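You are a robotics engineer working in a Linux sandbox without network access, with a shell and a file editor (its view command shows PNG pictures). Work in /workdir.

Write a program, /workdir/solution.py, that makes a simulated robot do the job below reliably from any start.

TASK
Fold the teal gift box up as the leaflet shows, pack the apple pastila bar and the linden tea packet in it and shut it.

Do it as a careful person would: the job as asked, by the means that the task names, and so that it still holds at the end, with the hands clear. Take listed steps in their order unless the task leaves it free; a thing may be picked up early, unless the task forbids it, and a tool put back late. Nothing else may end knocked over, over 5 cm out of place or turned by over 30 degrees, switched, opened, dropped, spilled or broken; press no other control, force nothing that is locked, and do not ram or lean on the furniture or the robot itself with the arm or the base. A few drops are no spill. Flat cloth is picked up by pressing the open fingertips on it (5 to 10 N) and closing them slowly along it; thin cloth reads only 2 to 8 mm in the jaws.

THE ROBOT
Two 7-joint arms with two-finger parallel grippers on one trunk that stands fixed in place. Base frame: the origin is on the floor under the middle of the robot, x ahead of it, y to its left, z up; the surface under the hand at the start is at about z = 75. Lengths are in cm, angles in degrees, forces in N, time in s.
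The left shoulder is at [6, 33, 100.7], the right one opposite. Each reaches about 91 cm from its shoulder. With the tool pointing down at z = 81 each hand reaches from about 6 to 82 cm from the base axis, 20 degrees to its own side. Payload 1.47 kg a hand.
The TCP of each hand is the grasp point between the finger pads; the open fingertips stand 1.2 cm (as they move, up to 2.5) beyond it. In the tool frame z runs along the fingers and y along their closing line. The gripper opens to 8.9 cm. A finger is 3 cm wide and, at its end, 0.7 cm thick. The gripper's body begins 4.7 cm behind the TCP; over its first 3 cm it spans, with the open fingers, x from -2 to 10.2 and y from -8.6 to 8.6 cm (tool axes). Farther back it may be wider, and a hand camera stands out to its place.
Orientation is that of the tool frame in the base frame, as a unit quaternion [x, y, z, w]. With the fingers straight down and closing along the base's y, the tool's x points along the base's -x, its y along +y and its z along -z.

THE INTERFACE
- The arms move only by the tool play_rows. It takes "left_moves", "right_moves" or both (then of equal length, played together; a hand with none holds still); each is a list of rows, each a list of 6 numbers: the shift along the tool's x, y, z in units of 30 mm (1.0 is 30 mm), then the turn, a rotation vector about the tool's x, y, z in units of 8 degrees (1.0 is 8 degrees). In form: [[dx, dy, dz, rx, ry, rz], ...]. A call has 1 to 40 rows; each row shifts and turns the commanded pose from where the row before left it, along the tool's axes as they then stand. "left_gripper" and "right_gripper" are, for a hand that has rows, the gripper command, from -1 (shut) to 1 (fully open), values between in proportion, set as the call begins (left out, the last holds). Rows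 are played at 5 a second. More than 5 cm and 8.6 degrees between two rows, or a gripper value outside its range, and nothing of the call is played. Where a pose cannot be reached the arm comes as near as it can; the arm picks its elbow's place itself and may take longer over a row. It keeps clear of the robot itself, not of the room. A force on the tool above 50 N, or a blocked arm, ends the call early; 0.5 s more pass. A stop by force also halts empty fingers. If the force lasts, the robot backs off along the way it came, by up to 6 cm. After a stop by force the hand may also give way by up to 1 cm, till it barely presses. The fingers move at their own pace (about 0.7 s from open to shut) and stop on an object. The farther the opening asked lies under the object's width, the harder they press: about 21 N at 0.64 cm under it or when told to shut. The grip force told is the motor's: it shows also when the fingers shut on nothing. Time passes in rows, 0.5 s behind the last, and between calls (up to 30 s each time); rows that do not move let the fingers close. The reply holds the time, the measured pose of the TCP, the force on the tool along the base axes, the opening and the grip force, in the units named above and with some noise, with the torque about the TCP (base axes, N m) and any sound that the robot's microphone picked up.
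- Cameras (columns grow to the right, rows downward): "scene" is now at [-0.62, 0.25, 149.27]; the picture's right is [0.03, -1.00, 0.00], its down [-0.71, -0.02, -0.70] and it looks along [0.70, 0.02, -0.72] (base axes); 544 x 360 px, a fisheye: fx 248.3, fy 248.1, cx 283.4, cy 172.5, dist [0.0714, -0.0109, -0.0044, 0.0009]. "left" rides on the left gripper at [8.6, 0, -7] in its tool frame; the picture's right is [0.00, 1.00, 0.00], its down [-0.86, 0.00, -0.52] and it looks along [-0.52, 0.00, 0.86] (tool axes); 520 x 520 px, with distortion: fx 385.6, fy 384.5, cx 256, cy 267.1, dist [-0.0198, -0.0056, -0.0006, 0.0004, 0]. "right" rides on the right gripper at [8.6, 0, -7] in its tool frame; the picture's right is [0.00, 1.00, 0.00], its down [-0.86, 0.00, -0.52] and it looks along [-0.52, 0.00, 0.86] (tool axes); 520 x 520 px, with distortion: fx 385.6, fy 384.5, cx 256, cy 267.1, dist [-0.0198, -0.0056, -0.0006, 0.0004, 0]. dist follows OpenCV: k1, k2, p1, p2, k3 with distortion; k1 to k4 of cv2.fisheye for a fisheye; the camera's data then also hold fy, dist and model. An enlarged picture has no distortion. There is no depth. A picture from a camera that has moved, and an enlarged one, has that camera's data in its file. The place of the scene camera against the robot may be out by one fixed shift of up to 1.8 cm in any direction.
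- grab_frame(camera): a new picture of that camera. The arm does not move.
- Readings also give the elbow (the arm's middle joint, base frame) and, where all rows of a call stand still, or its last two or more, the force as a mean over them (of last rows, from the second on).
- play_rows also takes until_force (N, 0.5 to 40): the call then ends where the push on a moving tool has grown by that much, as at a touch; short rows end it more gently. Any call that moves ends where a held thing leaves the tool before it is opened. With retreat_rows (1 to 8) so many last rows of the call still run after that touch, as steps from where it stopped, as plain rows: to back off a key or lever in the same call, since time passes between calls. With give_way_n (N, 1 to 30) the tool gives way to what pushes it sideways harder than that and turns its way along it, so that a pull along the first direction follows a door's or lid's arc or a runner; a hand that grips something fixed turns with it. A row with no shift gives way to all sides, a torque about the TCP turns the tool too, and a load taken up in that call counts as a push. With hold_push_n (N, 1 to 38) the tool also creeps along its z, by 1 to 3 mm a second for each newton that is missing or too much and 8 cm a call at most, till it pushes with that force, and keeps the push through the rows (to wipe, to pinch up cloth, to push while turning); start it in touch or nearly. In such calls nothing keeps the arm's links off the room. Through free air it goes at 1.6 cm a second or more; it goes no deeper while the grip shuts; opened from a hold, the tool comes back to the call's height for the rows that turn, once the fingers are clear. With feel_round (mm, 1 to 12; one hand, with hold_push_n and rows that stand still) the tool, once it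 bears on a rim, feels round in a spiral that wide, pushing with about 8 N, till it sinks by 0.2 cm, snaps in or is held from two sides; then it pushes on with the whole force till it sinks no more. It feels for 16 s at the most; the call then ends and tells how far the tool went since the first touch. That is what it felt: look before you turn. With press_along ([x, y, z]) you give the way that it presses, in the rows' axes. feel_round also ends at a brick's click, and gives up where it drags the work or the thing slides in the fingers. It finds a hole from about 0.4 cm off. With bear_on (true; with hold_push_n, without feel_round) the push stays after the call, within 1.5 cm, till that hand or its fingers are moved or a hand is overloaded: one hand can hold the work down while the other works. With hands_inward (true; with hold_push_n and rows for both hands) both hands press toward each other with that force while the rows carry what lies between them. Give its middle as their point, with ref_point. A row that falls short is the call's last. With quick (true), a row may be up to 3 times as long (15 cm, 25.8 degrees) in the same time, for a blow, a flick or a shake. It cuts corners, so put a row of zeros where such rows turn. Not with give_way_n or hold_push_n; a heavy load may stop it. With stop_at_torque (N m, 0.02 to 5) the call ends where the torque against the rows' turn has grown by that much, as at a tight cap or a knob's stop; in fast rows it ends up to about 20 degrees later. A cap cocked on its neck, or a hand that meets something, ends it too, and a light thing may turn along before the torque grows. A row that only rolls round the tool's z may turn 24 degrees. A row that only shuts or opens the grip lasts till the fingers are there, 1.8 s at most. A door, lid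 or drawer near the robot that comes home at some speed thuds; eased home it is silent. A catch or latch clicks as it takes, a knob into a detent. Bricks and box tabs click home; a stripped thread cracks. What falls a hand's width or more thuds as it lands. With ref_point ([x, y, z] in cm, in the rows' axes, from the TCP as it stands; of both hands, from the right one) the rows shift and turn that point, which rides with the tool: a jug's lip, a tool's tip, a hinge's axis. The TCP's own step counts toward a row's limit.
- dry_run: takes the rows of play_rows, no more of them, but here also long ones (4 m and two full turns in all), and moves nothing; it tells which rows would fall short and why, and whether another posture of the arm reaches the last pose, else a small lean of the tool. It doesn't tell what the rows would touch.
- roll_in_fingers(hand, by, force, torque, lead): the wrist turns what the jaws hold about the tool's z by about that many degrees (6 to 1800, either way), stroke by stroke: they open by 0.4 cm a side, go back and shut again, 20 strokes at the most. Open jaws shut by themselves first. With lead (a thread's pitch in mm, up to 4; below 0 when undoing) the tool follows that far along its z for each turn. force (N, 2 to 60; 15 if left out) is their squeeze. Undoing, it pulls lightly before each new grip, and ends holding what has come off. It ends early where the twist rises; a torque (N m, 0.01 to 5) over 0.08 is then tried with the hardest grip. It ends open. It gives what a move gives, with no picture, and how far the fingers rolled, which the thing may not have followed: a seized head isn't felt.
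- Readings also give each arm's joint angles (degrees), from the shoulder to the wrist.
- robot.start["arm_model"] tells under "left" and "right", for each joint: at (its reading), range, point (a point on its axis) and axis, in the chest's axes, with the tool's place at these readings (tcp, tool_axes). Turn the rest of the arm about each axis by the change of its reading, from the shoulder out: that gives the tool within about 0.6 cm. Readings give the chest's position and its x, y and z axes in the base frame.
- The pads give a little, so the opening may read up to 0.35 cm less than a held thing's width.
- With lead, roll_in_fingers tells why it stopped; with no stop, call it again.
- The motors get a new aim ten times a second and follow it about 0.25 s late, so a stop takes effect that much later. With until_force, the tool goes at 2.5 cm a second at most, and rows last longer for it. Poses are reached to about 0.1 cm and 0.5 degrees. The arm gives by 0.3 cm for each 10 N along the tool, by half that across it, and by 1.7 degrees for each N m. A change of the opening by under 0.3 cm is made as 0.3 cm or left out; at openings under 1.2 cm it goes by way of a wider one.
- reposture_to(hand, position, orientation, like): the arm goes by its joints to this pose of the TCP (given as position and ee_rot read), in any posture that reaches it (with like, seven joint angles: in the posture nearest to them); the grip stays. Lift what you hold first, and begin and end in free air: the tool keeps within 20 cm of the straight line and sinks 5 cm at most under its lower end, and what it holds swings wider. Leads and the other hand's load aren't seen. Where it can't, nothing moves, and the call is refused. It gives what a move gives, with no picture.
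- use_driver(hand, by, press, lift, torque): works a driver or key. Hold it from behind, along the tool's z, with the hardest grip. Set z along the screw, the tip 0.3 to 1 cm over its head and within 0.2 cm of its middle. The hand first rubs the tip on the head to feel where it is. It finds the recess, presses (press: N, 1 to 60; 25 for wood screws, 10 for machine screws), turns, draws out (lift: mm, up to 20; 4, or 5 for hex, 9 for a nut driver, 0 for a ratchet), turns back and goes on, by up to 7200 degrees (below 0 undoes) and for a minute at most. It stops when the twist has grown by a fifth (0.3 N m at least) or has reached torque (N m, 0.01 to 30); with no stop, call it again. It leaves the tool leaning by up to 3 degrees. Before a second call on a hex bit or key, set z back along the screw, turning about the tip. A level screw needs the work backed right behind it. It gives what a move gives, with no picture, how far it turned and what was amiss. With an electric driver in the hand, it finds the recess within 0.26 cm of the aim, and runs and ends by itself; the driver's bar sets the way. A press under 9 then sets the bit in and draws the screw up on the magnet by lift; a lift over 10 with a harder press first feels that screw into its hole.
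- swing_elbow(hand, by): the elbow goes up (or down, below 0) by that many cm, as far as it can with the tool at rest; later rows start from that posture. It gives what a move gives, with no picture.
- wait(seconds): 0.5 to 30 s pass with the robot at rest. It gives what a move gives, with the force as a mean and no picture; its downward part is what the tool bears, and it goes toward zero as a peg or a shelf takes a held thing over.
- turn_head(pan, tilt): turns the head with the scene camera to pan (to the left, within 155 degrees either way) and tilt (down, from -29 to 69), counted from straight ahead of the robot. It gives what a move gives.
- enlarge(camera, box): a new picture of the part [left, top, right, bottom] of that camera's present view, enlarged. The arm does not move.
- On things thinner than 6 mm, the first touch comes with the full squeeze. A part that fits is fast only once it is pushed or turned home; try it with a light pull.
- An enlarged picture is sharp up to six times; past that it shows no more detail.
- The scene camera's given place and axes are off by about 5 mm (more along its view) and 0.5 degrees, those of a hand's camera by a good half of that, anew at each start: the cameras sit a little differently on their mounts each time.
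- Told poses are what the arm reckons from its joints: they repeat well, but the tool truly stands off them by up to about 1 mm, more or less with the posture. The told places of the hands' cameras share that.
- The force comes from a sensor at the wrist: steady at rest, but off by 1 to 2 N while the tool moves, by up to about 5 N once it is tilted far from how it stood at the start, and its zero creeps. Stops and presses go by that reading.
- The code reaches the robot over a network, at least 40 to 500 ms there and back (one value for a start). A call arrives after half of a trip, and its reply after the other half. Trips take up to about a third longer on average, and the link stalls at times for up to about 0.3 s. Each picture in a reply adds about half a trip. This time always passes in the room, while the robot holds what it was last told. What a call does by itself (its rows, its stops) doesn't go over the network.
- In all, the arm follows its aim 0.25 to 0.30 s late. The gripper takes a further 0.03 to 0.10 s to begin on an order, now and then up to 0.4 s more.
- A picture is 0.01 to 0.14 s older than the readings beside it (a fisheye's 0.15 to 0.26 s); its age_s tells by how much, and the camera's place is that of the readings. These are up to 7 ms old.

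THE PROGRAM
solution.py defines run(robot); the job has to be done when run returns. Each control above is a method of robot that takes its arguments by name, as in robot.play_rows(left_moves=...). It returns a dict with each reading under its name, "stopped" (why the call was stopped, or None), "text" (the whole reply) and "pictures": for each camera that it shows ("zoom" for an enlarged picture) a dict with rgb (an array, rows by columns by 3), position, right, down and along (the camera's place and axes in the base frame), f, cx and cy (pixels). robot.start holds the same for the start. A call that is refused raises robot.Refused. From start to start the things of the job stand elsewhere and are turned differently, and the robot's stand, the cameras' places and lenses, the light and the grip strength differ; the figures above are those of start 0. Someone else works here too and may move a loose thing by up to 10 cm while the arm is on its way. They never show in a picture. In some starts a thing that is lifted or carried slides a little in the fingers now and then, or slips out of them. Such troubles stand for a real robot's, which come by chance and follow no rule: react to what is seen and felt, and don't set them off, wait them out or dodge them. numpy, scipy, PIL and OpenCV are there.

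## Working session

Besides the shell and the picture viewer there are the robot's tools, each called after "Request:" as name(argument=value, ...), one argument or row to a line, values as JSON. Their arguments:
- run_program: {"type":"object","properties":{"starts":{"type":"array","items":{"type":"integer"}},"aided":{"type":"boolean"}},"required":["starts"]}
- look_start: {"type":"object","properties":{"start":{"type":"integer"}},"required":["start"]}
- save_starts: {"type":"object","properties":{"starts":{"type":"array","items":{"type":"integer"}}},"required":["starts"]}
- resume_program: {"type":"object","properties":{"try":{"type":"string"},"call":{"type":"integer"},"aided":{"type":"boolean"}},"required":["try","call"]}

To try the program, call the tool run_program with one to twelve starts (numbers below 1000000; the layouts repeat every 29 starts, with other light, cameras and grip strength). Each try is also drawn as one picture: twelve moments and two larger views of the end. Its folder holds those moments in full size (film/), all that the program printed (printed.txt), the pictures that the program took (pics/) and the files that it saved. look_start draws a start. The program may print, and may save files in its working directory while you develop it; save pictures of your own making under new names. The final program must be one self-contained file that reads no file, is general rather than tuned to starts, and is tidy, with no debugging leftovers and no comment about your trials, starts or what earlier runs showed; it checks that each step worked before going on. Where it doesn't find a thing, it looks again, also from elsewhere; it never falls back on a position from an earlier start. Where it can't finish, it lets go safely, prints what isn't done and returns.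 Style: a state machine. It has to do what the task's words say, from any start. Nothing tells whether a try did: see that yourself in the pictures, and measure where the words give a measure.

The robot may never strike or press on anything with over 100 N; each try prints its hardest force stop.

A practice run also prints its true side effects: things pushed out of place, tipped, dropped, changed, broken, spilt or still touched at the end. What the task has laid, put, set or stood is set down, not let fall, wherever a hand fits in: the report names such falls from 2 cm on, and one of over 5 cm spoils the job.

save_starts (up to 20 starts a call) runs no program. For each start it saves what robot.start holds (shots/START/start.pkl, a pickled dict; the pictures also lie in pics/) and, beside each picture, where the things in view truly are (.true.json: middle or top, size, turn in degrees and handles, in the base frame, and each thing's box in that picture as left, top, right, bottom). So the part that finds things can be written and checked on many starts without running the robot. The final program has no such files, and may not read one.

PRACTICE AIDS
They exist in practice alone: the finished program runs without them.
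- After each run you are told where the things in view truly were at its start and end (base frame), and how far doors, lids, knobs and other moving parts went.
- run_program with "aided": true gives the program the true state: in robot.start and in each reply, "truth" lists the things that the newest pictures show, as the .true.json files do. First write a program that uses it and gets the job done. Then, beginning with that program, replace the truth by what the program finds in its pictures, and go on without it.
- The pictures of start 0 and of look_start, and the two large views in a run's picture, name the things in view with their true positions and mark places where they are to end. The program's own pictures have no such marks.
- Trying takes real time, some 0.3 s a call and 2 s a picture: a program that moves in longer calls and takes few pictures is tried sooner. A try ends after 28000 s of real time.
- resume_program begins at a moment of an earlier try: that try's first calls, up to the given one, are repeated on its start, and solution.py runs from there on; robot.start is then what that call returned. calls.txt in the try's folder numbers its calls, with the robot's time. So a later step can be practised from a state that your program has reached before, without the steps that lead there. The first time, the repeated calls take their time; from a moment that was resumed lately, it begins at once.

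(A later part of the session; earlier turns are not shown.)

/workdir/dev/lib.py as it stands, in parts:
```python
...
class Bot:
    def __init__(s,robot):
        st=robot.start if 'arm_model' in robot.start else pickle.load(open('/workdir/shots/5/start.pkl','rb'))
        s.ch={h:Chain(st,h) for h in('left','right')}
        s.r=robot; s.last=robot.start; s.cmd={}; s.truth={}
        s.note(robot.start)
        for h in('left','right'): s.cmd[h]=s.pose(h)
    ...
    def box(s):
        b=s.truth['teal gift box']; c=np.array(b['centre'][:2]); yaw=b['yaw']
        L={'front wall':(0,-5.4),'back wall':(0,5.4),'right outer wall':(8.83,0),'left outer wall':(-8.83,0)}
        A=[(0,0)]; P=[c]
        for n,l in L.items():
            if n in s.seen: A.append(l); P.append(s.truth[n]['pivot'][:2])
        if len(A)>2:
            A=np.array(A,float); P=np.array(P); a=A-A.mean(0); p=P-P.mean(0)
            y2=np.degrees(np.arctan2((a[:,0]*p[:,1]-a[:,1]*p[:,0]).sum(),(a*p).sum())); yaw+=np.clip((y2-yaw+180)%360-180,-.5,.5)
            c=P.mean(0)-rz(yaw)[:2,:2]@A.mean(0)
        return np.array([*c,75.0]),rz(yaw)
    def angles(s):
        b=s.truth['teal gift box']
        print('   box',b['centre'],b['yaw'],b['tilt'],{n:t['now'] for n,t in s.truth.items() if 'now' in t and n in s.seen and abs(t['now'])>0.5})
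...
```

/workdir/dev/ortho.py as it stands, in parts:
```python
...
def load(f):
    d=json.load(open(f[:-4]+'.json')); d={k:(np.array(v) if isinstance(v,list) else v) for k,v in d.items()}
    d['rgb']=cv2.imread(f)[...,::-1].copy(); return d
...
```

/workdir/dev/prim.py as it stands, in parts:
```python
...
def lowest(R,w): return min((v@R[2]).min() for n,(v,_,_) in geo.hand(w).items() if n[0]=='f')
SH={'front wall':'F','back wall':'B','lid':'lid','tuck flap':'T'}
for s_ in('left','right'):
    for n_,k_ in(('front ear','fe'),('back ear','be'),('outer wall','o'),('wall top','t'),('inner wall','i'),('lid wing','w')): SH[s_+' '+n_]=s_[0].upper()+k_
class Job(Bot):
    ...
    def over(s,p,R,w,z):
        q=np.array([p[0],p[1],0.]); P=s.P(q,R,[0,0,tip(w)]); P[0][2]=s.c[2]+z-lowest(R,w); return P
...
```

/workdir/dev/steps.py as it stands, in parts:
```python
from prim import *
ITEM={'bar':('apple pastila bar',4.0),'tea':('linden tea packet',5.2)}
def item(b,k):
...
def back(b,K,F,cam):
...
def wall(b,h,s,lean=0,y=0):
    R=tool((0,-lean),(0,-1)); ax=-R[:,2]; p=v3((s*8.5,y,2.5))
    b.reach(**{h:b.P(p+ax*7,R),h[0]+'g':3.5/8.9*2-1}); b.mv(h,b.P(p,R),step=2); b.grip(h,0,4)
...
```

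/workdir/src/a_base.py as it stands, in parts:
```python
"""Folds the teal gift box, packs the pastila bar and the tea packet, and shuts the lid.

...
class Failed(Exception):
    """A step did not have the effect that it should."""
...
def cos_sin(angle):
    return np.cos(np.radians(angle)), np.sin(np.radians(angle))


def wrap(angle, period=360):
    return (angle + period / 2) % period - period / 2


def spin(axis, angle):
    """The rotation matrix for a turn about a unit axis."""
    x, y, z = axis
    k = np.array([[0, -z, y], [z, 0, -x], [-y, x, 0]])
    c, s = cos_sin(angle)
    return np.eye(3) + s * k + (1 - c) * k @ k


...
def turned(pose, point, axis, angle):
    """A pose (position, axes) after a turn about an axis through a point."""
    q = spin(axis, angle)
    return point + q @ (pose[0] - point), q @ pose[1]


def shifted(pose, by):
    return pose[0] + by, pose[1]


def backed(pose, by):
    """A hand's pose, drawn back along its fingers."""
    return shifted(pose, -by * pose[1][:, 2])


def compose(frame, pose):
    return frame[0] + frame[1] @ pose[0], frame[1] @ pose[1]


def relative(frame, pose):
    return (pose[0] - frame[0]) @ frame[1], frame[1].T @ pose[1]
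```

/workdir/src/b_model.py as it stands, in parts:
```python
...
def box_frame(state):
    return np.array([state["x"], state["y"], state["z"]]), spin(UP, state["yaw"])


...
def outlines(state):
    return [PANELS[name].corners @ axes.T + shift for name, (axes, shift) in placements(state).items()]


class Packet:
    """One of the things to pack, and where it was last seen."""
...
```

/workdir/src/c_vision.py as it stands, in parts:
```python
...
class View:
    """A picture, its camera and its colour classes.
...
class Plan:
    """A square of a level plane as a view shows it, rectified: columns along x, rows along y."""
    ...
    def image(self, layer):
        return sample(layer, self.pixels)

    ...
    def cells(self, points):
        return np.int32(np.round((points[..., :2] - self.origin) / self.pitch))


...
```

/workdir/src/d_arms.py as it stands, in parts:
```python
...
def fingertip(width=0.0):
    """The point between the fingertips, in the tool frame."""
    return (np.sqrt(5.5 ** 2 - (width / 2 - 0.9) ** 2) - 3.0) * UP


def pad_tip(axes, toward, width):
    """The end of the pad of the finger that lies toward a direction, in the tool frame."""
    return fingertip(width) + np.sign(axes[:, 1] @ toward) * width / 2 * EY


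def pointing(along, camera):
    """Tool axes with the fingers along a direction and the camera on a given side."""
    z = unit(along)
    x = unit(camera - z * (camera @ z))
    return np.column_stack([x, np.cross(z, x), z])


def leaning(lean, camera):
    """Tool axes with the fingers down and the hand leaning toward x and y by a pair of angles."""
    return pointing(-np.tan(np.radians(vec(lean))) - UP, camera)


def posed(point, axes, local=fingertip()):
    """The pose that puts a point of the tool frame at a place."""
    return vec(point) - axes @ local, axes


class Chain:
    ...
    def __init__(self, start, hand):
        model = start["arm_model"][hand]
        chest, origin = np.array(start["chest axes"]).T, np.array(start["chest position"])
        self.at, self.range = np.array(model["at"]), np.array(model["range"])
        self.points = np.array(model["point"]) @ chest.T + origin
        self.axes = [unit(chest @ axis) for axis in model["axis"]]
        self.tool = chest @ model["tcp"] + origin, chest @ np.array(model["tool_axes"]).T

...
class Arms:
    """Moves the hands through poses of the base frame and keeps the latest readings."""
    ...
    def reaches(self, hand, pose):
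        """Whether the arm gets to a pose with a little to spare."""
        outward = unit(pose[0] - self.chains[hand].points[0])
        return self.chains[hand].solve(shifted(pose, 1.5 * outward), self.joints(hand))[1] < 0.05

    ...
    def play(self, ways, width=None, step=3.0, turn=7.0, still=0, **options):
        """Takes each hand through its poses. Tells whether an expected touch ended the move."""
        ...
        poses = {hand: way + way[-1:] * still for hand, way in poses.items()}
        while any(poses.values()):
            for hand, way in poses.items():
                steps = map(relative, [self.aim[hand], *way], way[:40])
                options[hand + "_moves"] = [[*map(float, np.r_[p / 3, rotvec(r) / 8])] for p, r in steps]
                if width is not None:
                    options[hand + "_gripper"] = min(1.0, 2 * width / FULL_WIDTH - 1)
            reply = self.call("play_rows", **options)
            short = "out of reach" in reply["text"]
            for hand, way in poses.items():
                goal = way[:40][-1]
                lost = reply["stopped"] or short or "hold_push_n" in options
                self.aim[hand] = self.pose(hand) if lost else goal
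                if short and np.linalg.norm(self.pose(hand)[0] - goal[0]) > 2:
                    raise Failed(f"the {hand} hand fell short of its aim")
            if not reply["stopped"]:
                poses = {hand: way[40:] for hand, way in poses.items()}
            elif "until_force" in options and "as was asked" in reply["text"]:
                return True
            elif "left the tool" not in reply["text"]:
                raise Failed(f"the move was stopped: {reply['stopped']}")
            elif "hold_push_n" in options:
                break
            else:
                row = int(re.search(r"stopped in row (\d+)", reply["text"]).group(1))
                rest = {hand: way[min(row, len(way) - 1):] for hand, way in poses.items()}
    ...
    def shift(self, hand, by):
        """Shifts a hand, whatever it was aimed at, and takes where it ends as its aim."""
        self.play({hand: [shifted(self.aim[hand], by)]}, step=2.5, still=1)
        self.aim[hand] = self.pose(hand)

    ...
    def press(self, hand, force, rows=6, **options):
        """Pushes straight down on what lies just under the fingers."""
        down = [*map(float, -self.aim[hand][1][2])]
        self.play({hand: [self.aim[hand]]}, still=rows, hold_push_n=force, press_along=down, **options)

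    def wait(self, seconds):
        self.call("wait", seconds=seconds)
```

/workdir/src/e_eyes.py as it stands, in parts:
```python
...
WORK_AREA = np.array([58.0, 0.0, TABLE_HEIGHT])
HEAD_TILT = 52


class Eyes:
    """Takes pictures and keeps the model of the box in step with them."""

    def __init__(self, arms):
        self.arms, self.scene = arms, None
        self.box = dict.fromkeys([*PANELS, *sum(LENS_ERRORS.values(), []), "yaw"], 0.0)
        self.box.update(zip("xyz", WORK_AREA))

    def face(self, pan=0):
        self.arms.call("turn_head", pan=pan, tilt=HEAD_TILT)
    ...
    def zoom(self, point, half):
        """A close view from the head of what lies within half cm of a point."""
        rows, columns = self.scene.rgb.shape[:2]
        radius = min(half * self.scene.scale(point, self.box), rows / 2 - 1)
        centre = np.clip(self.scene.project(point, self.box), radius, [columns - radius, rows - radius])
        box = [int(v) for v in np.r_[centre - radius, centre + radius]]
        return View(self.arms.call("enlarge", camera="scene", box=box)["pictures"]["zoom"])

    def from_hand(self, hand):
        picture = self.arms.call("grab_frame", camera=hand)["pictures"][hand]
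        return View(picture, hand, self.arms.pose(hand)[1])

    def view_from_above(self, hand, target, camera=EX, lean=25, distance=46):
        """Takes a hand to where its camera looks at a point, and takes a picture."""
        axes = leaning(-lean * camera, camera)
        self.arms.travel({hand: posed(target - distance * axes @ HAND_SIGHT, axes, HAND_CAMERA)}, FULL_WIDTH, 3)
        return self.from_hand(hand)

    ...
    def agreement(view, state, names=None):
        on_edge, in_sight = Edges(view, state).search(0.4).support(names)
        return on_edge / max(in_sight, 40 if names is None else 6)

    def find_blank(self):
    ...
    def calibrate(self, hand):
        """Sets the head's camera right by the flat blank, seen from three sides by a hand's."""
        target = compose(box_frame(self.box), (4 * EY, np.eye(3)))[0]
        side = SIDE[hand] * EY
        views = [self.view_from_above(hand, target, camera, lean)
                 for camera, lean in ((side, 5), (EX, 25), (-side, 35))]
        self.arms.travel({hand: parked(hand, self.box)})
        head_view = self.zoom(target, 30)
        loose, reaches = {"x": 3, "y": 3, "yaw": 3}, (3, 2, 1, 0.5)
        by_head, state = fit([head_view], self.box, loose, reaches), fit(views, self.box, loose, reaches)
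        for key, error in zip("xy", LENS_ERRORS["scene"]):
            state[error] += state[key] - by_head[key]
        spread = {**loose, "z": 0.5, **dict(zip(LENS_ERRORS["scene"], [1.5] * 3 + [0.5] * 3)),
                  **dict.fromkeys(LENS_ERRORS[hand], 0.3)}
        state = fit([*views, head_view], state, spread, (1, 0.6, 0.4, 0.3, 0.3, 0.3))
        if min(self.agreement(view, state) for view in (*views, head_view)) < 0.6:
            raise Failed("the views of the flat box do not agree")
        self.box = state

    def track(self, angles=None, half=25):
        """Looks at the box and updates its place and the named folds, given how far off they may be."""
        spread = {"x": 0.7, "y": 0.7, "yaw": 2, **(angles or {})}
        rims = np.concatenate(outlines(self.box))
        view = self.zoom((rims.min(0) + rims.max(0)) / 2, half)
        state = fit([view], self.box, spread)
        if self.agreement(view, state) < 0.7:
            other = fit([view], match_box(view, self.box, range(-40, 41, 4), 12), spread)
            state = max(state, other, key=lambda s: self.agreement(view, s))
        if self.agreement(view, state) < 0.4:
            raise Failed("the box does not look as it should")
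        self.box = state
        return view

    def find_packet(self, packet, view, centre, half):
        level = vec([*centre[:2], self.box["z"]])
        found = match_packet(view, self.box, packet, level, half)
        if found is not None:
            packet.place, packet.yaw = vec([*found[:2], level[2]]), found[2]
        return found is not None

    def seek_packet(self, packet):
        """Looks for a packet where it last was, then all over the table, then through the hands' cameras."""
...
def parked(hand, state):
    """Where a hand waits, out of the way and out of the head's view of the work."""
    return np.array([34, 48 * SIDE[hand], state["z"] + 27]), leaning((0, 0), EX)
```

```bash
cd /workdir; python3 - <<'E'
s=open('src/e_eyes.py').read()
s=s.replace('''        for key, error in zip("xy", LENS_ERRORS["scene"]):
''','''        if np.linalg.norm(box_frame(by_head)[0] - box_frame(self.box)[0]) > 0.6:
            raise Failed("the flat box moved while it was looked at")
        for key, error in zip("xy", LENS_ERRORS["scene"]):
''')
s=s.replace('''    def track(self,''','''    def map_table(self):
        """A plan of the table, where on it nothing else stands, and the x of its near edge."""
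        plan = Plan(self.scene, self.box, vec([*WORK_AREA[:2], self.box["z"]]), 70, 1.0)
        top = np.uint8(plan.image(np.maximum(self.scene.table, self.scene.teal > TEAL_LEVEL)) > 0.5)
        top = cv2.morphologyEx(top, cv2.MORPH_CLOSE, np.ones((3, 3)))
        column, row = plan.cells(box_frame(self.box)[0])
        depths = top[row - 20:row + 21, column::-1].argmin(1)
        return plan, top, self.box["x"] - np.median(depths) + FRONT_FACE

    def track(self,''')
s=s.replace("HEAD_TILT = 52\n","HEAD_TILT = 52\nFRONT_FACE = 1.9  # by so much the table's blue front seems to lengthen its top\n")
open('src/e_eyes.py','w').write(s)
E
cat > src/f_poses.py <<'E'


# ---------------------------------------------------------------- hand poses in the box frame

FRONT_HINGE = np.array([0, -WALL_Y, HALF_CARD])
BACK_HINGE = np.array([0, WALL_Y, HALF_CARD])
LID_HINGE = np.array([0, WALL_Y, 6.46])
SCOOP_WIDTH, PINCH_WIDTH, SADDLE_WIDTH = 6.2, 5.2, 4.3


def by_pad(point, toward, lean, camera, width):
    """Open jaws that lean toward a direction, with the tip of the finger on that side at a point."""
    axes = leaning(lean * toward, camera)
    return posed(point, axes, pad_tip(axes, toward, width))


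def on_front_wall(x, angle, lean, camera):
    """Jaws over the front wall as it stands at an angle, the hand leaning along the wall."""
    axes = spin(EX, 90 - angle) @ leaning((lean, 0), camera)
    return posed(FRONT_HINGE + x * EX + 3.9 * ray(-EY, angle), axes)


def behind_back_wall(radius, angle, lean, camera):
    """Shut fingers against the outside of the back wall as it stands at an angle."""
    point = BACK_HINGE + radius * ray(EY, angle) + 1.3 * ray(EY, angle - 90)
    return posed(point, leaning((0, lean), camera), BALL)


def by_ear(side, end, outward, inward, lean, height=1.4):
    """Shut fingers near an ear, counted from its hinge: along the wall, and into the box."""
    return posed((side * (8.5 + outward), end * (5.5 - inward), height), leaning((side * lean, 0), -EY))


def wing_grip(side, lid, fold):
    """Jaws on a wing of the lid. The lid's angle counts from level and wide open."""
    along, inward = ray(EY, lid), ray(EY, lid + 90)
    across = np.array(cos_sin(fold)) @ [side * EX, inward]
    c, s = cos_sin(55)
    point = LID_HINGE + side * LID_X * EX + 6 * along + 2.3 * across
    return posed(point, pointing(-c * across - s * along, s * across - c * along))


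def wing_pinch(side, lid, x, gap, width):
    """Jaws round the lid's side, the inner pad at a gap from the lid."""
    along, inward = ray(EY, lid), ray(EY, lid + 90)
    c, s = cos_sin(28)
    axes = pointing(-c * side * EX - s * along, s * side * EX - c * along)
    return posed(LID_HINGE + side * x * EX + 5.2 * along + gap * inward, axes, pad_tip(axes, inward, width))


def behind_tuck(lid, fold, radius):
    """The right hand's shut fingers against the outside of the tuck flap."""
    point = LID_HINGE + LID_LENGTH * ray(EY, lid) + radius * ray(EY, lid + fold) + 1.3 * ray(EY, lid + fold - 90)
    return posed(point + EX, leaning((0, 10), -EX), BALL)


def astride_tuck(lid, fold, tilt=0):
    """The right hand's open jaws astride the tuck flap's crease, which keeps the flap folded."""
    skew = 15
    radius = (SADDLE_WIDTH - 0.36) * cos_sin(fold / 2 + skew)[1] / cos_sin(fold)[1]
    axes = spin(EX, -skew - tilt) @ pointing(ray(EY, lid + fold) - ray(EY, lid), -EX)
    point = LID_HINGE + (LID_LENGTH - radius) * ray(EY, lid) - HALF_CARD * ray(EY, lid + 90)
    return posed(point, axes, pad_tip(axes, EY, SADDLE_WIDTH))


def backstop(gap):
    """The left hand's shut fingers behind the back wall, so that the box cannot slide."""
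    return posed((0, WALL_Y + 1.15 + gap, 3), pointing((-0.5, -0.55, -0.72), EX), BALL)


def glide(state, *stops):
    """The states that the box passes on its way through stops of x, y and yaw."""
    states = [state]
    for x, y, yaw in stops:
        start = states[-1]
        change = np.array([x - start["x"], y - start["y"], wrap(yaw - start["yaw"])])
        count = int(np.abs(change / [2, 2, 5]).max()) + 1
        states += [{**start, **{k: start[k] + d * i / count for k, d in zip(("x", "y", "yaw"), change)}}
                   for i in range(1, count + 1)]
    return states[1:]
E
cat > src/g_job.py <<'E'


# ---------------------------------------------------------------- the job

class Workbench:
    """The moves that the steps of the job share. Poses are in the box frame unless said otherwise."""

    def __init__(self, robot):
        self.arms = Arms(robot)
        self.eyes = Eyes(self.arms)

    @property
    def box(self):
        return self.eyes.box

    def in_base(self, pose):
        return compose(box_frame(self.box), pose)

    def aim(self, hand):
        return relative(box_frame(self.box), self.arms.aim[hand])

    def where(self, hand, local=fingertip()):
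        position, axes = relative(box_frame(self.box), self.arms.pose(hand))
        return position + axes @ local

    def force(self, hand):
        return self.arms.force(hand) @ box_frame(self.box)[1]

    def move(self, hand, *way, **options):
        return self.arms.play({hand: [self.in_base(pose) for pose in way]}, **options)

    def move_both(self, way, **options):
        """Moves both hands, each along the way that a function gives for its side."""
        self.arms.play({hand: [self.in_base(pose) for pose in way(s)] for hand, s in SIDE.items()}, **options)

    def travel(self, hand, pose, width=None, still=0):
        self.arms.travel({hand: self.in_base(pose)}, width, still)

    def roll(self, hand, point, axis, angle, **options):
        """Turns a hand, with what it holds, about an axis."""
        steps = np.linspace(0, angle, int(abs(angle) / 6) + 2)[1:]
        self.move(hand, *[turned(self.aim(hand), point, axis, a) for a in steps], **options)

    def withdraw(self, hand, by):
        self.arms.shift(hand, -by * self.arms.aim[hand][1][:, 2])

    def release(self, hand, width=3.5, by=7):
        self.arms.grip([hand], width)
        self.withdraw(hand, by)

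    def park(self, *hands):
        self.arms.travel({hand: parked(hand, self.box) for hand in hands})

    def look(self, expected=None, slack=8):
        """Updates the model, in which the named folds should now be at about the given angles."""
        self.box.update(expected or {})
        return self.eyes.track(dict.fromkeys(expected or {}, slack))

    def reachable(self, hand, poses):
        """The first of the poses that a hand can take."""
        for pose in poses:
            if self.arms.reaches(hand, self.in_base(pose)):
                return pose
        raise Failed(f"the box is out of the {hand} hand's reach")

    def check_grip(self, hand, least, most, thing):
        if not least <= self.arms.width(hand) <= most:
            raise Failed(f"the {hand} hand does not hold the {thing}")

    def hold_down(self, hand, pose, force):
        """Presses on the floor of the box from a pose just over it, and stays pressing."""
        self.move(hand, pose, step=2)
        self.arms.press(hand, force, bear_on=True)
        if self.force(hand)[2] < force / 3:
            raise Failed("the floor of the box is not held down")

    def take_front_wall(self, hand, x, lean, camera, angle=88):
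        """Grips the front wall as a handle and turns it to an angle."""
        pose = on_front_wall(x, self.box["front"] + 2, lean, camera)
        self.travel(hand, shifted(pose, 5 * ray(-EY, self.box["front"])), 4)
        self.move(hand, pose, step=2)
        self.arms.grip([hand], 0)
        self.check_grip(hand, 0.12, 0.6, "front wall")
        self.move(hand, on_front_wall(x, angle, lean, camera), still=1)

    def carry_box(self, hand, *stops):
        """Slides the box over the table by the wall that a hand holds."""
        grip, states = self.aim(hand), glide(self.box, *stops)
        self.arms.play({hand: [compose(box_frame(state), grip) for state in states]}, still=2)
        self.eyes.box = states[-1]

    def grasp_pose(self, packet):
        """The pose, in the base frame, for taking a packet by its long sides."""
        along = spin(UP, wrap(packet.yaw, 180))[:, 0]
        return posed(packet.place + 0.55 * UP, leaning((0, 0), along), fingertip(packet.size[1]))

    def pick(self, packet):
        """Takes a packet up from the table, and tells with which hand."""
        hand, width = LEFT if packet.place[1] > 0 else RIGHT, packet.size[1]
        for _ in range(4):
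            expected = packet.place
            self.arms.travel({hand: shifted(self.grasp_pose(packet), 9 * UP)}, FULL_WIDTH, 2)
            if not self.eyes.find_packet(packet, self.eyes.from_hand(hand), expected, 20):
                view = self.eyes.view_from_above(hand, expected, distance=36)
                if not self.eyes.find_packet(packet, view, expected, 25):
                    raise Failed(f"the {packet.name} is not where it was")
            elif np.linalg.norm(packet.place - expected) < 1.5:
                break
        grasp = self.grasp_pose(packet)
        self.arms.travel({hand: shifted(grasp, 3 * UP)}, width + 2.5)
        if self.arms.play({hand: [grasp]}, step=1, until_force=6):
            raise Failed(f"a finger met something beside the {packet.name}")
        self.arms.grip([hand], width - 0.35)
        self.arms.play({hand: [shifted(grasp, 1.5 * UP)]}, step=1, still=1)
        self.check_packet(hand, packet)
        return hand

    def check_packet(self, hand, packet):
        self.check_grip(hand, packet.size[1] - 0.25, packet.size[1] + 0.4, packet.name)

    def lower(self, hand, depth):
        """Lowers a hand till what it holds touches, at most by a depth."""
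        goal = shifted(self.arms.aim[hand], -depth * UP)
        return self.arms.play({hand: [goal]}, step=0.25, until_force=4)


class Job(Workbench):
    """The state machine. Each state does one step, checks it, and gives the state that follows."""

    STEPS = {
        "survey": "finding the box",
        "make_room": "making room round the box",
        "raise_front": "raising the front wall",
        "crease_front": "creasing the front wall",
        "raise_back": "raising the back wall",
        "turn_box": "turning the box",
        "fold_ears": "folding the ears in",
        "lock_sides": "rolling the side walls over into their slots",
        "pack": "packing",
        "fold_wings": "folding the lid's wings",
        "shut_lid": "shutting the lid",
    }
    TRIES = 3

    def __init__(self, robot):
        super().__init__(robot)
        self.tea = Packet("linden tea packet", "yellow", (8.5, 5.2, 1.8))
        self.bar = Packet("apple pastila bar", "red", (11.0, 4.0, 1.8))
        self.table_edge = None
        self.side = 1  # the lid first swings to the robot's left (1) or right (-1)
        self.packed, self.locked = [], []

    @property
    def carrier(self):
        """The hand that takes the box by its front wall."""
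        return HAND[-self.side]

    @property
    def helper(self):
        return HAND[self.side]

    def way_aside(self):
        """Back from the leaflet, then round till the lid points to the helper's side."""
        x = max(44, self.table_edge + 9.5)
        return (x, self.box["y"], self.box["yaw"]), (x, -8 * self.side, 90 - 90 * self.side)

    def last_stop(self):
        """Between the arms, with the lid toward the robot."""
        return max(48, self.table_edge + 8), 0, 90

    def run(self, state="survey"):
        failures = Counter()
        while state:
            try:
                state = self.enter(state)
            except (Failed, self.arms.robot.Refused) as trouble:
                print(f"Trouble in {self.STEPS[state]}: {trouble}.")
                failures[state] += 1
                self.let_go()
                if failures[state] == self.TRIES:
                    undone = list(self.STEPS.values())[list(self.STEPS).index(state):]
                    print("Not done: " + ", ".join(undone) + ".")
                    return
        print("The box is folded, packed and shut.")

    def enter(self, state):
        return getattr(self, state)()

    def let_go(self):
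        """Frees both hands and takes them out of the way."""
        for hand in SIDE:
            try:
                self.arms.aim[hand] = self.arms.pose(hand)
                if np.linalg.norm(self.arms.aim[hand][0] - parked(hand, self.box)[0]) > 3:
                    self.release(hand, self.arms.width(hand) + 2, 9)
                    self.park(hand)
            except (Failed, self.arms.robot.Refused) as trouble:
                print(f"The {hand} hand is not clear: {trouble}.")

    # -------- getting ready

    def survey(self):
        self.arms.travel({hand: parked(hand, self.box) for hand in SIDE}, FULL_WIDTH)
        self.eyes.find_blank()
        self.eyes.calibrate(LEFT if self.box["y"] > 0 else RIGHT)
        self.table_edge = self.eyes.map_table()[2]
        return "make_room"

    def make_room(self):
        """Moves each packet that the box or a hand would sweep over to a free place."""
        self.side = 1 if cos_sin(self.box["yaw"])[0] > 0 else -1
        for packet in (self.tea, self.bar):
            self.eyes.seek_packet(packet)
            goal = self.free_place(packet)
            if np.linalg.norm(goal - packet.place) > 1.5:
                hand = self.pick(packet)
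                self.arms.play({hand: [shifted(self.arms.aim[hand], goal - packet.place)]}, step=2.5, still=1)
                self.check_packet(hand, packet)
                self.lower(hand, 2)
                self.release(hand, packet.size[1] + 2, 10)
                packet.place = goal
                self.park(hand)
        return "raise_front"

    def free_place(self, packet):
        """The nearest place for a packet that is on bare table, within reach and out of the way."""
        plan, top, _ = self.eyes.map_table()
        unswept = np.ones_like(top)
        first = glide(self.box, *self.way_aside())
        second = glide(first[-1], self.last_stop())
        for state in (self.box, *first):
            for outline in outlines(state):
                cv2.fillConvexPoly(unswept, plan.cells(outline), 0)
        for state in second:
            cv2.circle(unswept, plan.cells(box_frame(state)[0]).tolist(), 23, 0, -1)
        for state, lane in ((first[-1], 41 * EY), (second[-1], 35 * EX), (second[-1], -35 * EX)):
            origin, axes = box_frame(state)
            cv2.line(unswept, plan.cells(origin).tolist(), plan.cells(origin + axes @ lane).tolist(), 0, 7)
        radius = np.linalg.norm(packet.size[:2]) / 2
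        room = cv2.distanceTransform(unswept, cv2.DIST_L2, 5) - radius
        if room[tuple(plan.cells(packet.place)[::-1])] > 1.5:
            return packet.place
        cv2.circle(top, plan.cells(packet.place).tolist(), int(radius) + 3, 1, -1)
        shoulder = self.arms.chains[LEFT if packet.place[1] > 0 else RIGHT].points[0]
        stretch = np.linalg.norm((plan.points - shoulder)[..., :2], axis=2)
        free = (room > 3) & (cv2.distanceTransform(top, cv2.DIST_L2, 5) > radius + 2) & (np.abs(stretch - 50) < 15)
        if not free.any():
            raise Failed(f"there is no free place for the {packet.name}")
        return min(plan.points[free], key=lambda point: np.linalg.norm(point - packet.place))

    # -------- the front and back walls

    def raise_front(self):
        """One hand holds the floor down; the other lifts the front wall by its edge and grips it."""
        x, camera, hand = -3.0 * self.side, self.side * EX, self.carrier
        self.look({"front": self.box["front"]})
        shoulder = relative(box_frame(self.box), (self.arms.chains[self.helper].points[0], np.eye(3)))[0]
        own = np.sign(shoulder[0] + 8 * x / 3)
        hold = self.reachable(self.helper, [posed((x, 4.3, 1.0 + lean / 40), leaning((own * lean, 14), -own * EX))
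                                            for lean in (20, 30, 40, 50)])
        edge = vec((x, -FRONT_EDGE))
        lift = self.reachable(hand, [by_pad(edge - 0.7 * EY, -EY, 4, camera, 3.5) if not lean else
                                     turned(by_pad(edge - 0.7 * EY, -EY, 4, camera, 3.5), edge, EY, -self.side * lean)
                                     for lean in (0, 15, 30, 40)])
        seen = box_frame(self.box)[0]
        self.travel(self.helper, shifted(hold, 6 * UP), 0)
        self.look()
        if np.linalg.norm(box_frame(self.box)[0] - seen) > 3:
            self.park(self.helper)
            return "make_room"
        self.hold_down(self.helper, hold, 30)
        self.look()

        pad = pad_tip(lift[1], -EY, 3.5)
        sine = abs(lift[1][2, 0])
        lift = shifted(lift, 1.5 * sine * UP)
        self.travel(hand, shifted(lift, 4 * UP), 3.5)
        self.move(hand, shifted(lift, 0.5 * UP), step=2, still=2)
        self.move(hand, shifted(lift, -0.4 * UP), step=0.1, until_force=2)
        self.lift_edge(hand, pad, 2.2 + 1.5 * sine)

        def on_edge(angle):
            radius, drop = np.interp(angle, (28, 50), (6.25, 6.55)), np.interp(angle, (28, 38), (0.45, 0.75))
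            return posed(FRONT_HINGE + x * EX + radius * ray(-EY, angle) - 0.15 * EY - drop * UP, lift[1], pad)

        self.move(hand, *map(on_edge, (28, 38, 50, 60, 70, 80, 86)), step=0.5, still=1)
        grip = on_front_wall(x, 90, -self.side * np.degrees(np.arcsin(sine)), camera)
        self.move(hand, shifted(grip, 1.3 * EY), step=0.5, still=1)
        self.move(hand, grip, width=0, step=0.3, still=4)
        self.check_grip(hand, 0.12, 0.6, "front wall")
        self.withdraw(self.helper, 10)
        self.park(self.helper)
        self.arms.shift(hand, 0.04 * self.force(hand)[2] * UP)
        self.look({"front": 90})
        self.carry_box(hand, *self.way_aside())
        return "crease_front"

    def lift_edge(self, hand, pad, height):
        """Presses a pad against the front wall's edge and drags that up by friction."""
        push = 10
        for _ in range(12):
            felt = -self.force(hand)[1]
            if felt > 0.85 * push:
                break
            self.move(hand, shifted(self.aim(hand), (0.3 if felt < 1.5 else 0.05 * (push - felt)) * EY),
                      step=0.15, still=2)
        else:
            raise Failed("the edge of the front wall was not felt")
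        for _ in range(6):
            missing = height - self.where(hand, pad)[2]
            if missing < 0.3:
                break
            aim = self.aim(hand)
            self.move(hand, shifted(aim, min(missing, 1.5) * UP), step=0.1,
                      hold_push_n=push, press_along=[*map(float, aim[1][1])])

    def crease_front(self):
        """Folds the front wall far over, so that it stands nearly upright when it has sprung back."""
        hand = self.carrier
        if self.arms.width(hand) > 0.6:
            self.look({"front": self.box["front"]}, 20)
            self.take_front_wall(hand, 0, 0, self.side * EX, 90)
        self.look({"front": 90})
        self.roll(hand, FRONT_HINGE, EX, -63, still=5)
        self.roll(hand, FRONT_HINGE, EX, 70)
        self.release(hand, 4, 6)
        self.look({"front": 80})
        if self.box["front"] < 68:
            raise Failed("the front wall does not stay up")
        return "raise_back"

    def raise_back(self):
        """Tips the blank to get a finger under its far end, swings that up, then creases the wall."""
        hand, holder, camera = self.helper, self.carrier, self.side * EX

        def scoop(point):
            return by_pad(point, EY, 52, camera, 6)

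        def swing(start, end):
            return [scoop(BACK_HINGE + 19.3 * ray(EY, a)) for a in np.linspace(start, end, int(abs(end - start) / 6) + 2)]

        def push(radius, start, end, lean):
            return [behind_back_wall(radius, a, lean, camera) for a in np.linspace(start, end, int(abs(end - start) / 8) + 2)]

        self.take_front_wall(holder, 0, 0, camera, 90)
        self.look({"front": 90})
        self.roll(holder, FRONT_HINGE, EX, 53, still=2)
        self.travel(hand, scoop((0, 31, 4)), 6)
        self.move(hand, scoop((0, 31, 1)), scoop((0, 25, 1)), step=1.5)
        self.roll(holder, FRONT_HINGE, EX, -45, still=2)
        self.release(holder, 4, 5)
        hold = posed((0, -2, 1.4), leaning((0, -20), -EY), fingertip(5))
        self.travel(holder, backed(hold, 9), 5)
        self.hold_down(holder, hold, 22)
        self.move(hand, *swing(4, 98), *swing(98, 48), scoop(BACK_HINGE + 26 * ray(EY, 40)), step=2)
        self.look({"front": 80, "back": 42, "lid": 0})
        if self.box["back"] < 25:
            raise Failed("the back wall did not come up")

        low = leaning((0, 55), camera)
        self.move(hand, posed((0, 24, 5), low, BALL), width=0)
        self.move(hand, *push(5.2, 45, 75, 55), *push(4.8, 80, 160, 45), step=1.5)
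        self.arms.wait(10)
        self.move(hand, *push(4.8, 160, 70, 45), step=1.5)
        self.move(hand, posed((0, 20, 3), low, BALL), posed((0, 26, 8), leaning((0, 45), camera), BALL))
        self.park(hand)
        self.withdraw(holder, 12)
        self.look({"front": 81, "back": 78, "lid": -26})
        if self.box["back"] < 65:
            raise Failed("the back wall does not stay up")
        return "turn_box"

    def turn_box(self):
        hand = self.carrier
        self.take_front_wall(hand, 0, 0, self.side * EX)
        self.look({"front": 88})
        self.carry_box(hand, self.last_stop())
        self.release(hand, 4, 8)
        self.look({"front": 81, "back": self.box["back"], "lid": self.box["lid"]})
        if np.abs((self.box["x"], self.box["y"], self.box["yaw"] % 360) - np.array(self.last_stop())).max() > 4:
            raise Failed("the box did not come along")
        return "fold_ears"

    # -------- the ears and the side walls

    def hold_by_front(self, side):
        """The hand of one side holds the box by that end of its front wall."""
        self.take_front_wall(HAND[side], 4.5 * side, 18 * side, side * EX)

    def fold_ears(self):
        for side in (self.side, -self.side):
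            hand, holder = HAND[side], HAND[-side]
            self.hold_by_front(-side)
            self.arms.shift(holder, -0.6 * UP)
            self.look({"front": 88})
            for end, name in ((-1, "front ear"), (1, "back ear")):
                sweep = [by_ear(side, end, *spot) for spot in
                         ((3.2, -1, 48), (2.2, 1, 48), (0.4, 3, 44), (-1.8, 3.6, 30), (-3, 3.1, 27))]
                self.travel(hand, by_ear(side, end, 9, -3, 48, 8), 0)
                self.move(hand, by_ear(side, end, 8, -3, 48), by_ear(side, end, 3.5, -3, 48), step=2)
                self.move(hand, *sweep, step=1)
                self.arms.wait(3)
                self.move(hand, by_ear(side, end, -1.8, 3.6, 27), by_ear(side, end, 0.5, 3.2, 40),
                          by_ear(side, end, 4, 3, 48), by_ear(side, end, 7, 3, 48, 6), step=1.5)
                self.box[name, side] = 89
            self.arms.shift(hand, 5 * UP)
            self.release(holder, 3, 8)
            self.look({"front": 81, "back": self.box["back"], ("front ear", side): 89, ("back ear", side): 89})
        return "lock_sides"

    def lock_sides(self):
        for side in (-self.side, self.side):
            if side in self.locked:
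                continue
            hand, holder = HAND[side], HAND[-side]
            self.travel(hand, posed((20 * side, 0, 12), leaning((20 * side, 0), -EY)))
            if self.locked:
                self.hold_by_front(-side)
            else:
                self.clamp_ears(-side)
            self.look({"front": self.box["front"]})
            self.bend_side(side)
            self.roll_side_in(side)
            self.click_side(side)
            self.locked.append(side)
            self.release(holder, 3, 8)
            self.box.update({("outer", side): 90, ("top", side): 93, ("inner", side): 86})
            self.look({"front": 90, "back": 90, "lid": self.box["lid"]}, 3)
        self.park(LEFT, RIGHT)
        return "pack"

    def clamp_ears(self, side):
        """Grips both ears of one side from above."""
        hand, pose = HAND[side], posed((8.5 * side, 0.3, 2.9), leaning((0, 0), -EY))
        self.travel(hand, shifted(pose, 6 * UP), 3)
        self.move(hand, pose, step=2)
        self.arms.grip([hand], 0)
        self.check_grip(hand, 0.12, 0.8, "ears")

    def square_walls(self, hand):
        """Drags the clamped ears down, which draws the front and back walls upright."""
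        for _ in range(8):
            self.arms.shift(hand, -min(0.9, self.where(hand)[2] - 0.7) * UP)
            if self.where(hand)[2] < 1 or self.force(hand)[2] > 38:
                break
        self.arms.shift(hand, 0.05 * (self.force(hand)[2] - 8) * UP)

    def bend_side(self, side):
        """Tips the box to get a finger under a side wall, swings that up and bends its top over."""
        hand, holder, out = HAND[side], HAND[-side], side * EX

        def scoop(point):
            return by_pad(point, out, 52, -EY, SCOOP_WIDTH)

        self.roll(holder, -SIDE_X * out, -side * EY, 8, still=2)
        self.travel(hand, scoop(25 * out + 4 * UP), SCOOP_WIDTH)
        self.move(hand, scoop(25 * out + UP), scoop(19.3 * out + UP), step=1.5)
        self.roll(holder, -SIDE_X * out, -side * EY, -8)
        self.move(hand, *[scoop(SIDE_X * out + HALF_CARD * UP + 10.5 * ray(out, a)) for a in np.linspace(5, 90, 14)],
                  step=1.5)
        self.move(hand, *[scoop(8.5 * out + 6.95 * UP + 4.2 * ray(out, a)) for a in np.linspace(90, 165, 11)], step=1)
        self.move(hand, *[scoop(x * out + z * UP) for x, z in ((7, 10), (12, 10.5), (21, 10))], step=2)

    def roll_side_in(self, side):
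        """Rolls a side wall over its ears with the jaws astride it, and squeezes it flat."""
        hand, out = HAND[side], side * EX

        def astride(x, z, lean, width=3.5):
            axes = leaning(lean * out, -EY)
            return posed(x * out + z * UP, axes, pad_tip(axes, out, width))

        self.move(hand, astride(21, 5, 52), width=3.5, still=2)
        self.move(hand, astride(17, 4.6, 52), astride(12, 5.3, 52), step=1.5)
        self.move(hand, astride(10, 5.6, 52), astride(9.2, 5.6, 45), astride(9.1, 5.5, 28), astride(9.1, 5.3, 12),
                  step=0.4, turn=3, still=2)
        if not self.locked:
            self.square_walls(HAND[-side])
        self.arms.clicks = 0
        self.move(hand, astride(9.1, 5, 0), astride(9.1, 2.8, 0), astride(9.05, 1, 0), step=0.4, turn=3, still=2)
        for width in (2.4, 1.5, 0):
            self.move(hand, astride(9.05, 1, 0, max(width, 1)), width=width, step=0.3, still=4)
        self.check_grip(hand, 0.7, 1.3, "folded side wall")
        self.release(hand, 3, 7)

    def click_side(self, side):
        """Presses on top of a side wall till both its tabs have clicked into their slots."""
        hand = HAND[side]
        for y in (0, 2.8, -2.8):
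            if self.arms.clicks >= 2:
                return
            pose = posed((8.3 * side, y, 7), leaning((0, 0), -EY))
            self.move(hand, shifted(pose, UP), width=0, still=3)
            self.move(hand, pose)
            self.arms.press(hand, 36, 12)
            self.withdraw(hand, 4)
        if self.arms.clicks < 2:
            raise Failed("the side wall's tabs did not click in")

    # -------- packing

    def pack(self):
        """Lays the tea across the floor and the bar along the box on top of it."""
        for packet in (self.tea, self.bar):
            if packet in self.packed:
                continue
            self.look()
            self.eyes.seek_packet(packet)
            hand = self.pick(packet)
            side, width = SIDE[hand], packet.size[1]
            axes = leaning((0, 0), -EY if packet is self.tea else side * EX)
            level = 0.85 + sum(other.size[2] for other in self.packed)

            def holding(x, z):
                return posed((x, 0, z), axes, fingertip(width))

            self.travel(hand, holding(20 * side, 2.5))
            self.check_packet(hand, packet)
            self.move(hand, holding(18 * side, 9), holding(0, 9), step=2.5, still=1)
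            self.check_packet(hand, packet)
            self.lower(hand, 9.5 - level)
            if self.where(hand, fingertip(width))[2] > level + 1:
                raise Failed(f"the {packet.name} did not go down into the box")
            self.release(hand, width + 0.7, 13)
            self.park(hand)
            self.packed.append(packet)
        return "fold_wings"

    # -------- the lid

    def look_at_lid(self, angle, slack=8, **more):
        """The lid's angle, counted from level and wide open."""
        self.look({"lid": angle - 90, **more}, slack)
        return 90 + self.box["lid"]

    def fold_wings(self):
        """Both hands fold the wings half way by gripping them, then pinch them flat on the lid."""
        lid = self.look_at_lid(90 + self.box["lid"])
        self.arms.travel({hand: self.in_base(backed(wing_grip(s, lid, 0), 7)) for hand, s in SIDE.items()}, 5)
        self.move_both(lambda s: [wing_grip(s, lid, 0)], step=2)
        self.arms.grip(SIDE, 0)
        for hand in SIDE:
            self.check_grip(hand, 0.12, 0.6, "lid's wing")
        self.move_both(lambda s: [wing_grip(s, lid + (76 - lid) * t, 85 * t) for t in np.linspace(0, 1, 12)[1:]], still=2)
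        self.move_both(lambda s: [wing_grip(s, 76 - 8 * t, 85 - 37 * t) for t in np.linspace(0, 1, 6)[1:]], still=1)
        self.arms.grip(SIDE, 3)
        self.move_both(lambda s: [backed(wing_grip(s, 68, 48), 7)])
        self.box.update({("wing", s): 43 for s in HAND})
        lid = self.look_at_lid(lid + 4)

        self.move_both(lambda s: [wing_pinch(s, lid, 16, 3.1, PINCH_WIDTH)], width=PINCH_WIDTH)
        self.move_both(lambda s: [wing_pinch(s, lid, 4.8, 3.1, PINCH_WIDTH)], step=0.7, still=1)
        self.move_both(lambda s: [wing_pinch(s, lid, 4.8, 0.45, 0.6)], width=0, step=0.7, still=3)
        for hand in SIDE:
            self.check_grip(hand, 0.55, 1.2, "folded wing")
        self.arms.wait(10)
        self.unpinch(RIGHT, lid)
        self.move(LEFT, *[wing_pinch(1, a, 4.8, 0.45, 0.6) for a in np.linspace(lid, 115, 9)], still=2)
        self.box.update({("wing", 1): 172, ("wing", -1): 103})
        return "shut_lid"

    def unpinch(self, hand, lid):
        self.move(hand, wing_pinch(SIDE[hand], lid, 5.2, 3.1, PINCH_WIDTH), width=PINCH_WIDTH, step=0.7, still=2)
        self.move(hand, wing_pinch(SIDE[hand], lid, 20, 3.1, PINCH_WIDTH), step=1.5)

    def shut_lid(self):
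        """Creases the tuck flap, keeps it folded while the lid comes down, and presses the lid home."""
        lid = self.look_at_lid(112, 4)
        above = shifted(behind_tuck(lid, -35, 4), 5 * UP)
        self.move(RIGHT, wing_pinch(-1, lid, 20, 3, 0), width=0)
        self.travel(RIGHT, shifted(above, -14 * EX))
        self.move(RIGHT, above, behind_tuck(lid, -35, 4))
        self.move(RIGHT, *[behind_tuck(lid, a, 3.8) for a in np.linspace(-20, 120, 17)], step=1, still=2)
        self.move(RIGHT, *[behind_tuck(lid, a, 4.2) for a in np.linspace(120, 30, 9)], step=1.5)
        self.move(RIGHT, backed(astride_tuck(lid, 122), 5), step=1.5)
        self.arms.grip([RIGHT], SADDLE_WIDTH)
        self.move(RIGHT, astride_tuck(lid, 100), step=0.6, still=2)

        self.unpinch(LEFT, lid)
        self.travel(LEFT, shifted(backstop(3), 16 * EX + 3 * UP), 0)
        self.move(LEFT, backstop(3))
        self.move(LEFT, backstop(0), step=1)
        self.move(RIGHT, astride_tuck(lid, 122), step=0.6, still=2)
        self.move(RIGHT, *[astride_tuck(a, 122) for a in np.linspace(lid, 157, 13)], step=0.6, turn=4, still=1)
        self.move(RIGHT, *[astride_tuck(157 + 6 * t, 122, 35 * t) for t in np.linspace(0, 1, 6)], step=0.6, turn=6)
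        self.move(RIGHT, *[astride_tuck(163 + 17 * t, 122, 35 + 30 * t) for t in np.linspace(0, 1, 6)],
                  step=0.5, turn=6, still=3)
        self.arms.shift(RIGHT, 4 * UP)
        self.move(LEFT, backstop(3), shifted(backstop(3), 16 * EX + 6 * UP))
        self.park(LEFT)
        self.move(RIGHT, posed((0, -3.5, 9), leaning((-10, 0), -EX)), width=0, still=3)
        self.arms.press(RIGHT, 15, 15)
        self.withdraw(RIGHT, 8)
        self.park(RIGHT)
        self.box.update({("wing", 1): 90, ("wing", -1): 90, "tuck": 90})
        if self.look_at_lid(180) < 172:
            raise Failed("the lid does not stay shut")
        return None


def run(robot):
    Job(robot).run()
E
cat > dev/shim.py <<'E'
"""dev wrapper: logs truth, numbers calls, pickles the job at each state"""
import glob,pickle,sys,os,time
SRC=''.join(open(f).read() for f in sorted(glob.glob('/workdir/src/?_*.py')))
exec(compile(SRC,'main.py','exec'))
np.set_printoptions(precision=2,suppress=True,linewidth=220)
NAMES={'front':'front wall','back':'back wall','lid':'lid','tuck':'tuck flap'}
for s_,n_ in((1,'right'),(-1,'left')):
    for k_,v_ in(('front ear','front ear'),('back ear','back ear'),('outer','outer wall'),('top','wall top'),('inner','inner wall'),('wing','lid wing')): NAMES[k_,s_]=n_+' '+v_
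def short(k): return {'front':'F','back':'B','lid':'lid','tuck':'T'}[k] if isinstance(k,str) else ('R' if k[1]>0 else 'L')+''.join(w[0] for w in k[0].split())
class Proxy:
    def __init__(s,robot,n=0):
        s.r=robot; s.n=n; s.Refused=robot.Refused; s.truth={}; s.seen=[]; s.pics=[]
        s.start=dict(robot.start)
        if 'arm_model' not in s.start: s.start['arm_model']=pickle.load(open('/workdir/shots/5/start.pkl','rb'))['arm_model']
        s.note(s.start)
    def note(s,r):
        T=r.get('truth') or []
        if r.get('pictures'):
            s.seen=[t['name'].replace('teal gift box ','') for t in T]; s.truth.update(zip(s.seen,T))
        if r.get('stopped') and 'as was asked' not in r['text']: print(f'[{s.n} stop: {r["stopped"][:70]}]',end=' ')
        for l in r['text'].split('\n'):
            if 'out of reach' in l: print(f'[{s.n} {l[:16]}{l[56:150]}]',end=' ')
        if r.get('heard'): print(f'[{s.n} heard {r["heard"]}]',end=' ')
    def __getattr__(s,k):
        def f(**a):
            s.n+=1; r=getattr(s.r,k)(**a); s.note(r); s.last=r; return r
        return f
    def state(s):
        if 'teal gift box' not in s.seen: return None
        b=s.truth['teal gift box']; c=np.array(b['centre'][:2]); yaw=b['yaw']; A=[(0,0)]; P=[c]
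        for n,l in {'front wall':(0,-5.4),'back wall':(0,5.4),'right outer wall':(8.83,0),'left outer wall':(-8.83,0)}.items():
            if n in s.seen: A.append(l); P.append(s.truth[n]['pivot'][:2])
        if len(A)>2:
            A=np.array(A,float); P=np.array(P); a=A-A.mean(0); p=P-P.mean(0)
            y2=np.degrees(np.arctan2((a[:,0]*p[:,1]-a[:,1]*p[:,0]).sum(),(a*p).sum())); yaw+=np.clip(wrap(y2-yaw),-.5,.5)
            c=P.mean(0)-spin(UP,yaw)[:2,:2]@A.mean(0)
        return {'x':c[0],'y':c[1],'yaw':yaw,'tilt':b['tilt'],**{k:s.truth[n]['now'] for k,n in NAMES.items() if n in s.seen}}
class Stop(Exception): pass
class Dev(Job):
    stop=None; looks=[]; cheat=False
    def enter(s,state):
        px=s.arms.robot; s.arms.robot=None; s.arms.reading={k:v for k,v in s.arms.reading.items() if k not in('pictures','truth')}
        pickle.dump((state,px.n,s.__dict__),open(f'job_{px.n:03d}_{state}.pkl','wb')); s.arms.robot=px
        print(f'\n#{px.n} {state} t{s.arms.reading["clock"]:.0f}:',end=' ')
        if state==s.stop: raise Stop
        return super().enter(state)
    def look(s,expected=None,slack=8):
        prior={**s.box,**(expected or {})}; px=s.arms.robot
        try: return super().look(expected,slack)
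        finally:
            T=px.state(); pic=dict(px.last['pictures']['zoom']); Dev.looks.append((px.n,pic,prior,list(expected or {}),dict(s.box),T))
            ag=s.eyes.agreement(View(pic),s.box)
            if T:
                e=spin(UP,T['yaw'])[:2,:2].T@[s.box['x']-T['x'],s.box['y']-T['y']]
                print(f"<{px.n} a{ag:.2f} e{e[0]:.2f},{e[1]:.2f},{wrap(s.box['yaw']-T['yaw']):.1f}",*[f"{short(k)}{s.box[k]:.0f}/{T[k]:.0f}" for k in NAMES if k in T and (abs(s.box[k]-T[k])>(2 if k in(expected or {}) else 12))],*([f"tilt{T['tilt']}"] if T['tilt']>1 else []),end='> ')
                if s.cheat: s.box.update({k:v for k,v in T.items() if k!='tilt'})
            else: print(f"<{px.n} a{ag:.2f}",*[f"{short(k)}{s.box[k]:.0f}" for k in expected or {}],end='> ')
    def check_grip(s,hand,least,most,thing):
        print(f"w{s.arms.width(hand)}",end=' '); super().check_grip(hand,least,most,thing)
    def peek(s,tag='',hands=()):
        rims=np.concatenate(outlines(s.box)); s.eyes.zoom((rims.min(0)+rims.max(0))/2,25); T=s.arms.robot.state()
        if T:
            e=spin(UP,T['yaw'])[:2,:2].T@[T['x']-s.box['x'],T['y']-s.box['y']]
            print(f"({tag} d{e[0]:.1f},{e[1]:.1f},{wrap(T['yaw']-s.box['yaw']):.0f}",*[f"{short(k)}{T[k]:.0f}" for k in NAMES if k in T and abs(T[k])>1.5],*[f"{h[0]}{s.force(h).round(0)}" for h in hands],end=') ')
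def dev_run(robot,resume=None,stop=None,cls=Dev,cheat=False):
    open('main.py','w').write(SRC); t0=time.time(); cls.stop=stop; cls.cheat=cheat
    px=Proxy(robot); job=cls(px); state='survey'
    if resume:
        class U(pickle.Unpickler):
            def find_class(s,m,n): return globals()[n] if n in('Arms','Eyes','Chain','View','Packet') else super().find_class(m,n)
        state,px.n,job.__dict__=U(open(glob.glob('/workdir/runs/'+resume)[0],'rb')).load(); job.arms.robot=px
    try: job.run(state)
    except Stop: pass
    finally: pickle.dump(Dev.looks,open('looks.pkl','wb')); print(f'real {time.time()-t0:.0f}s')
    return job
E
cat > solution.py <<'E'
import sys; sys.path.insert(0,'/workdir/dev')
from shim import *
def run(robot):
    Job.TRIES=1
    j=dev_run(robot,stop='turn_box'); print(j.table_edge,[round(j.box[k],2) for k in LENS_ERRORS['scene']],j.box['z'])
E
python3 -c "
import sys; sys.path.insert(0,'dev'); import shim"
```

```text
(no output)
```

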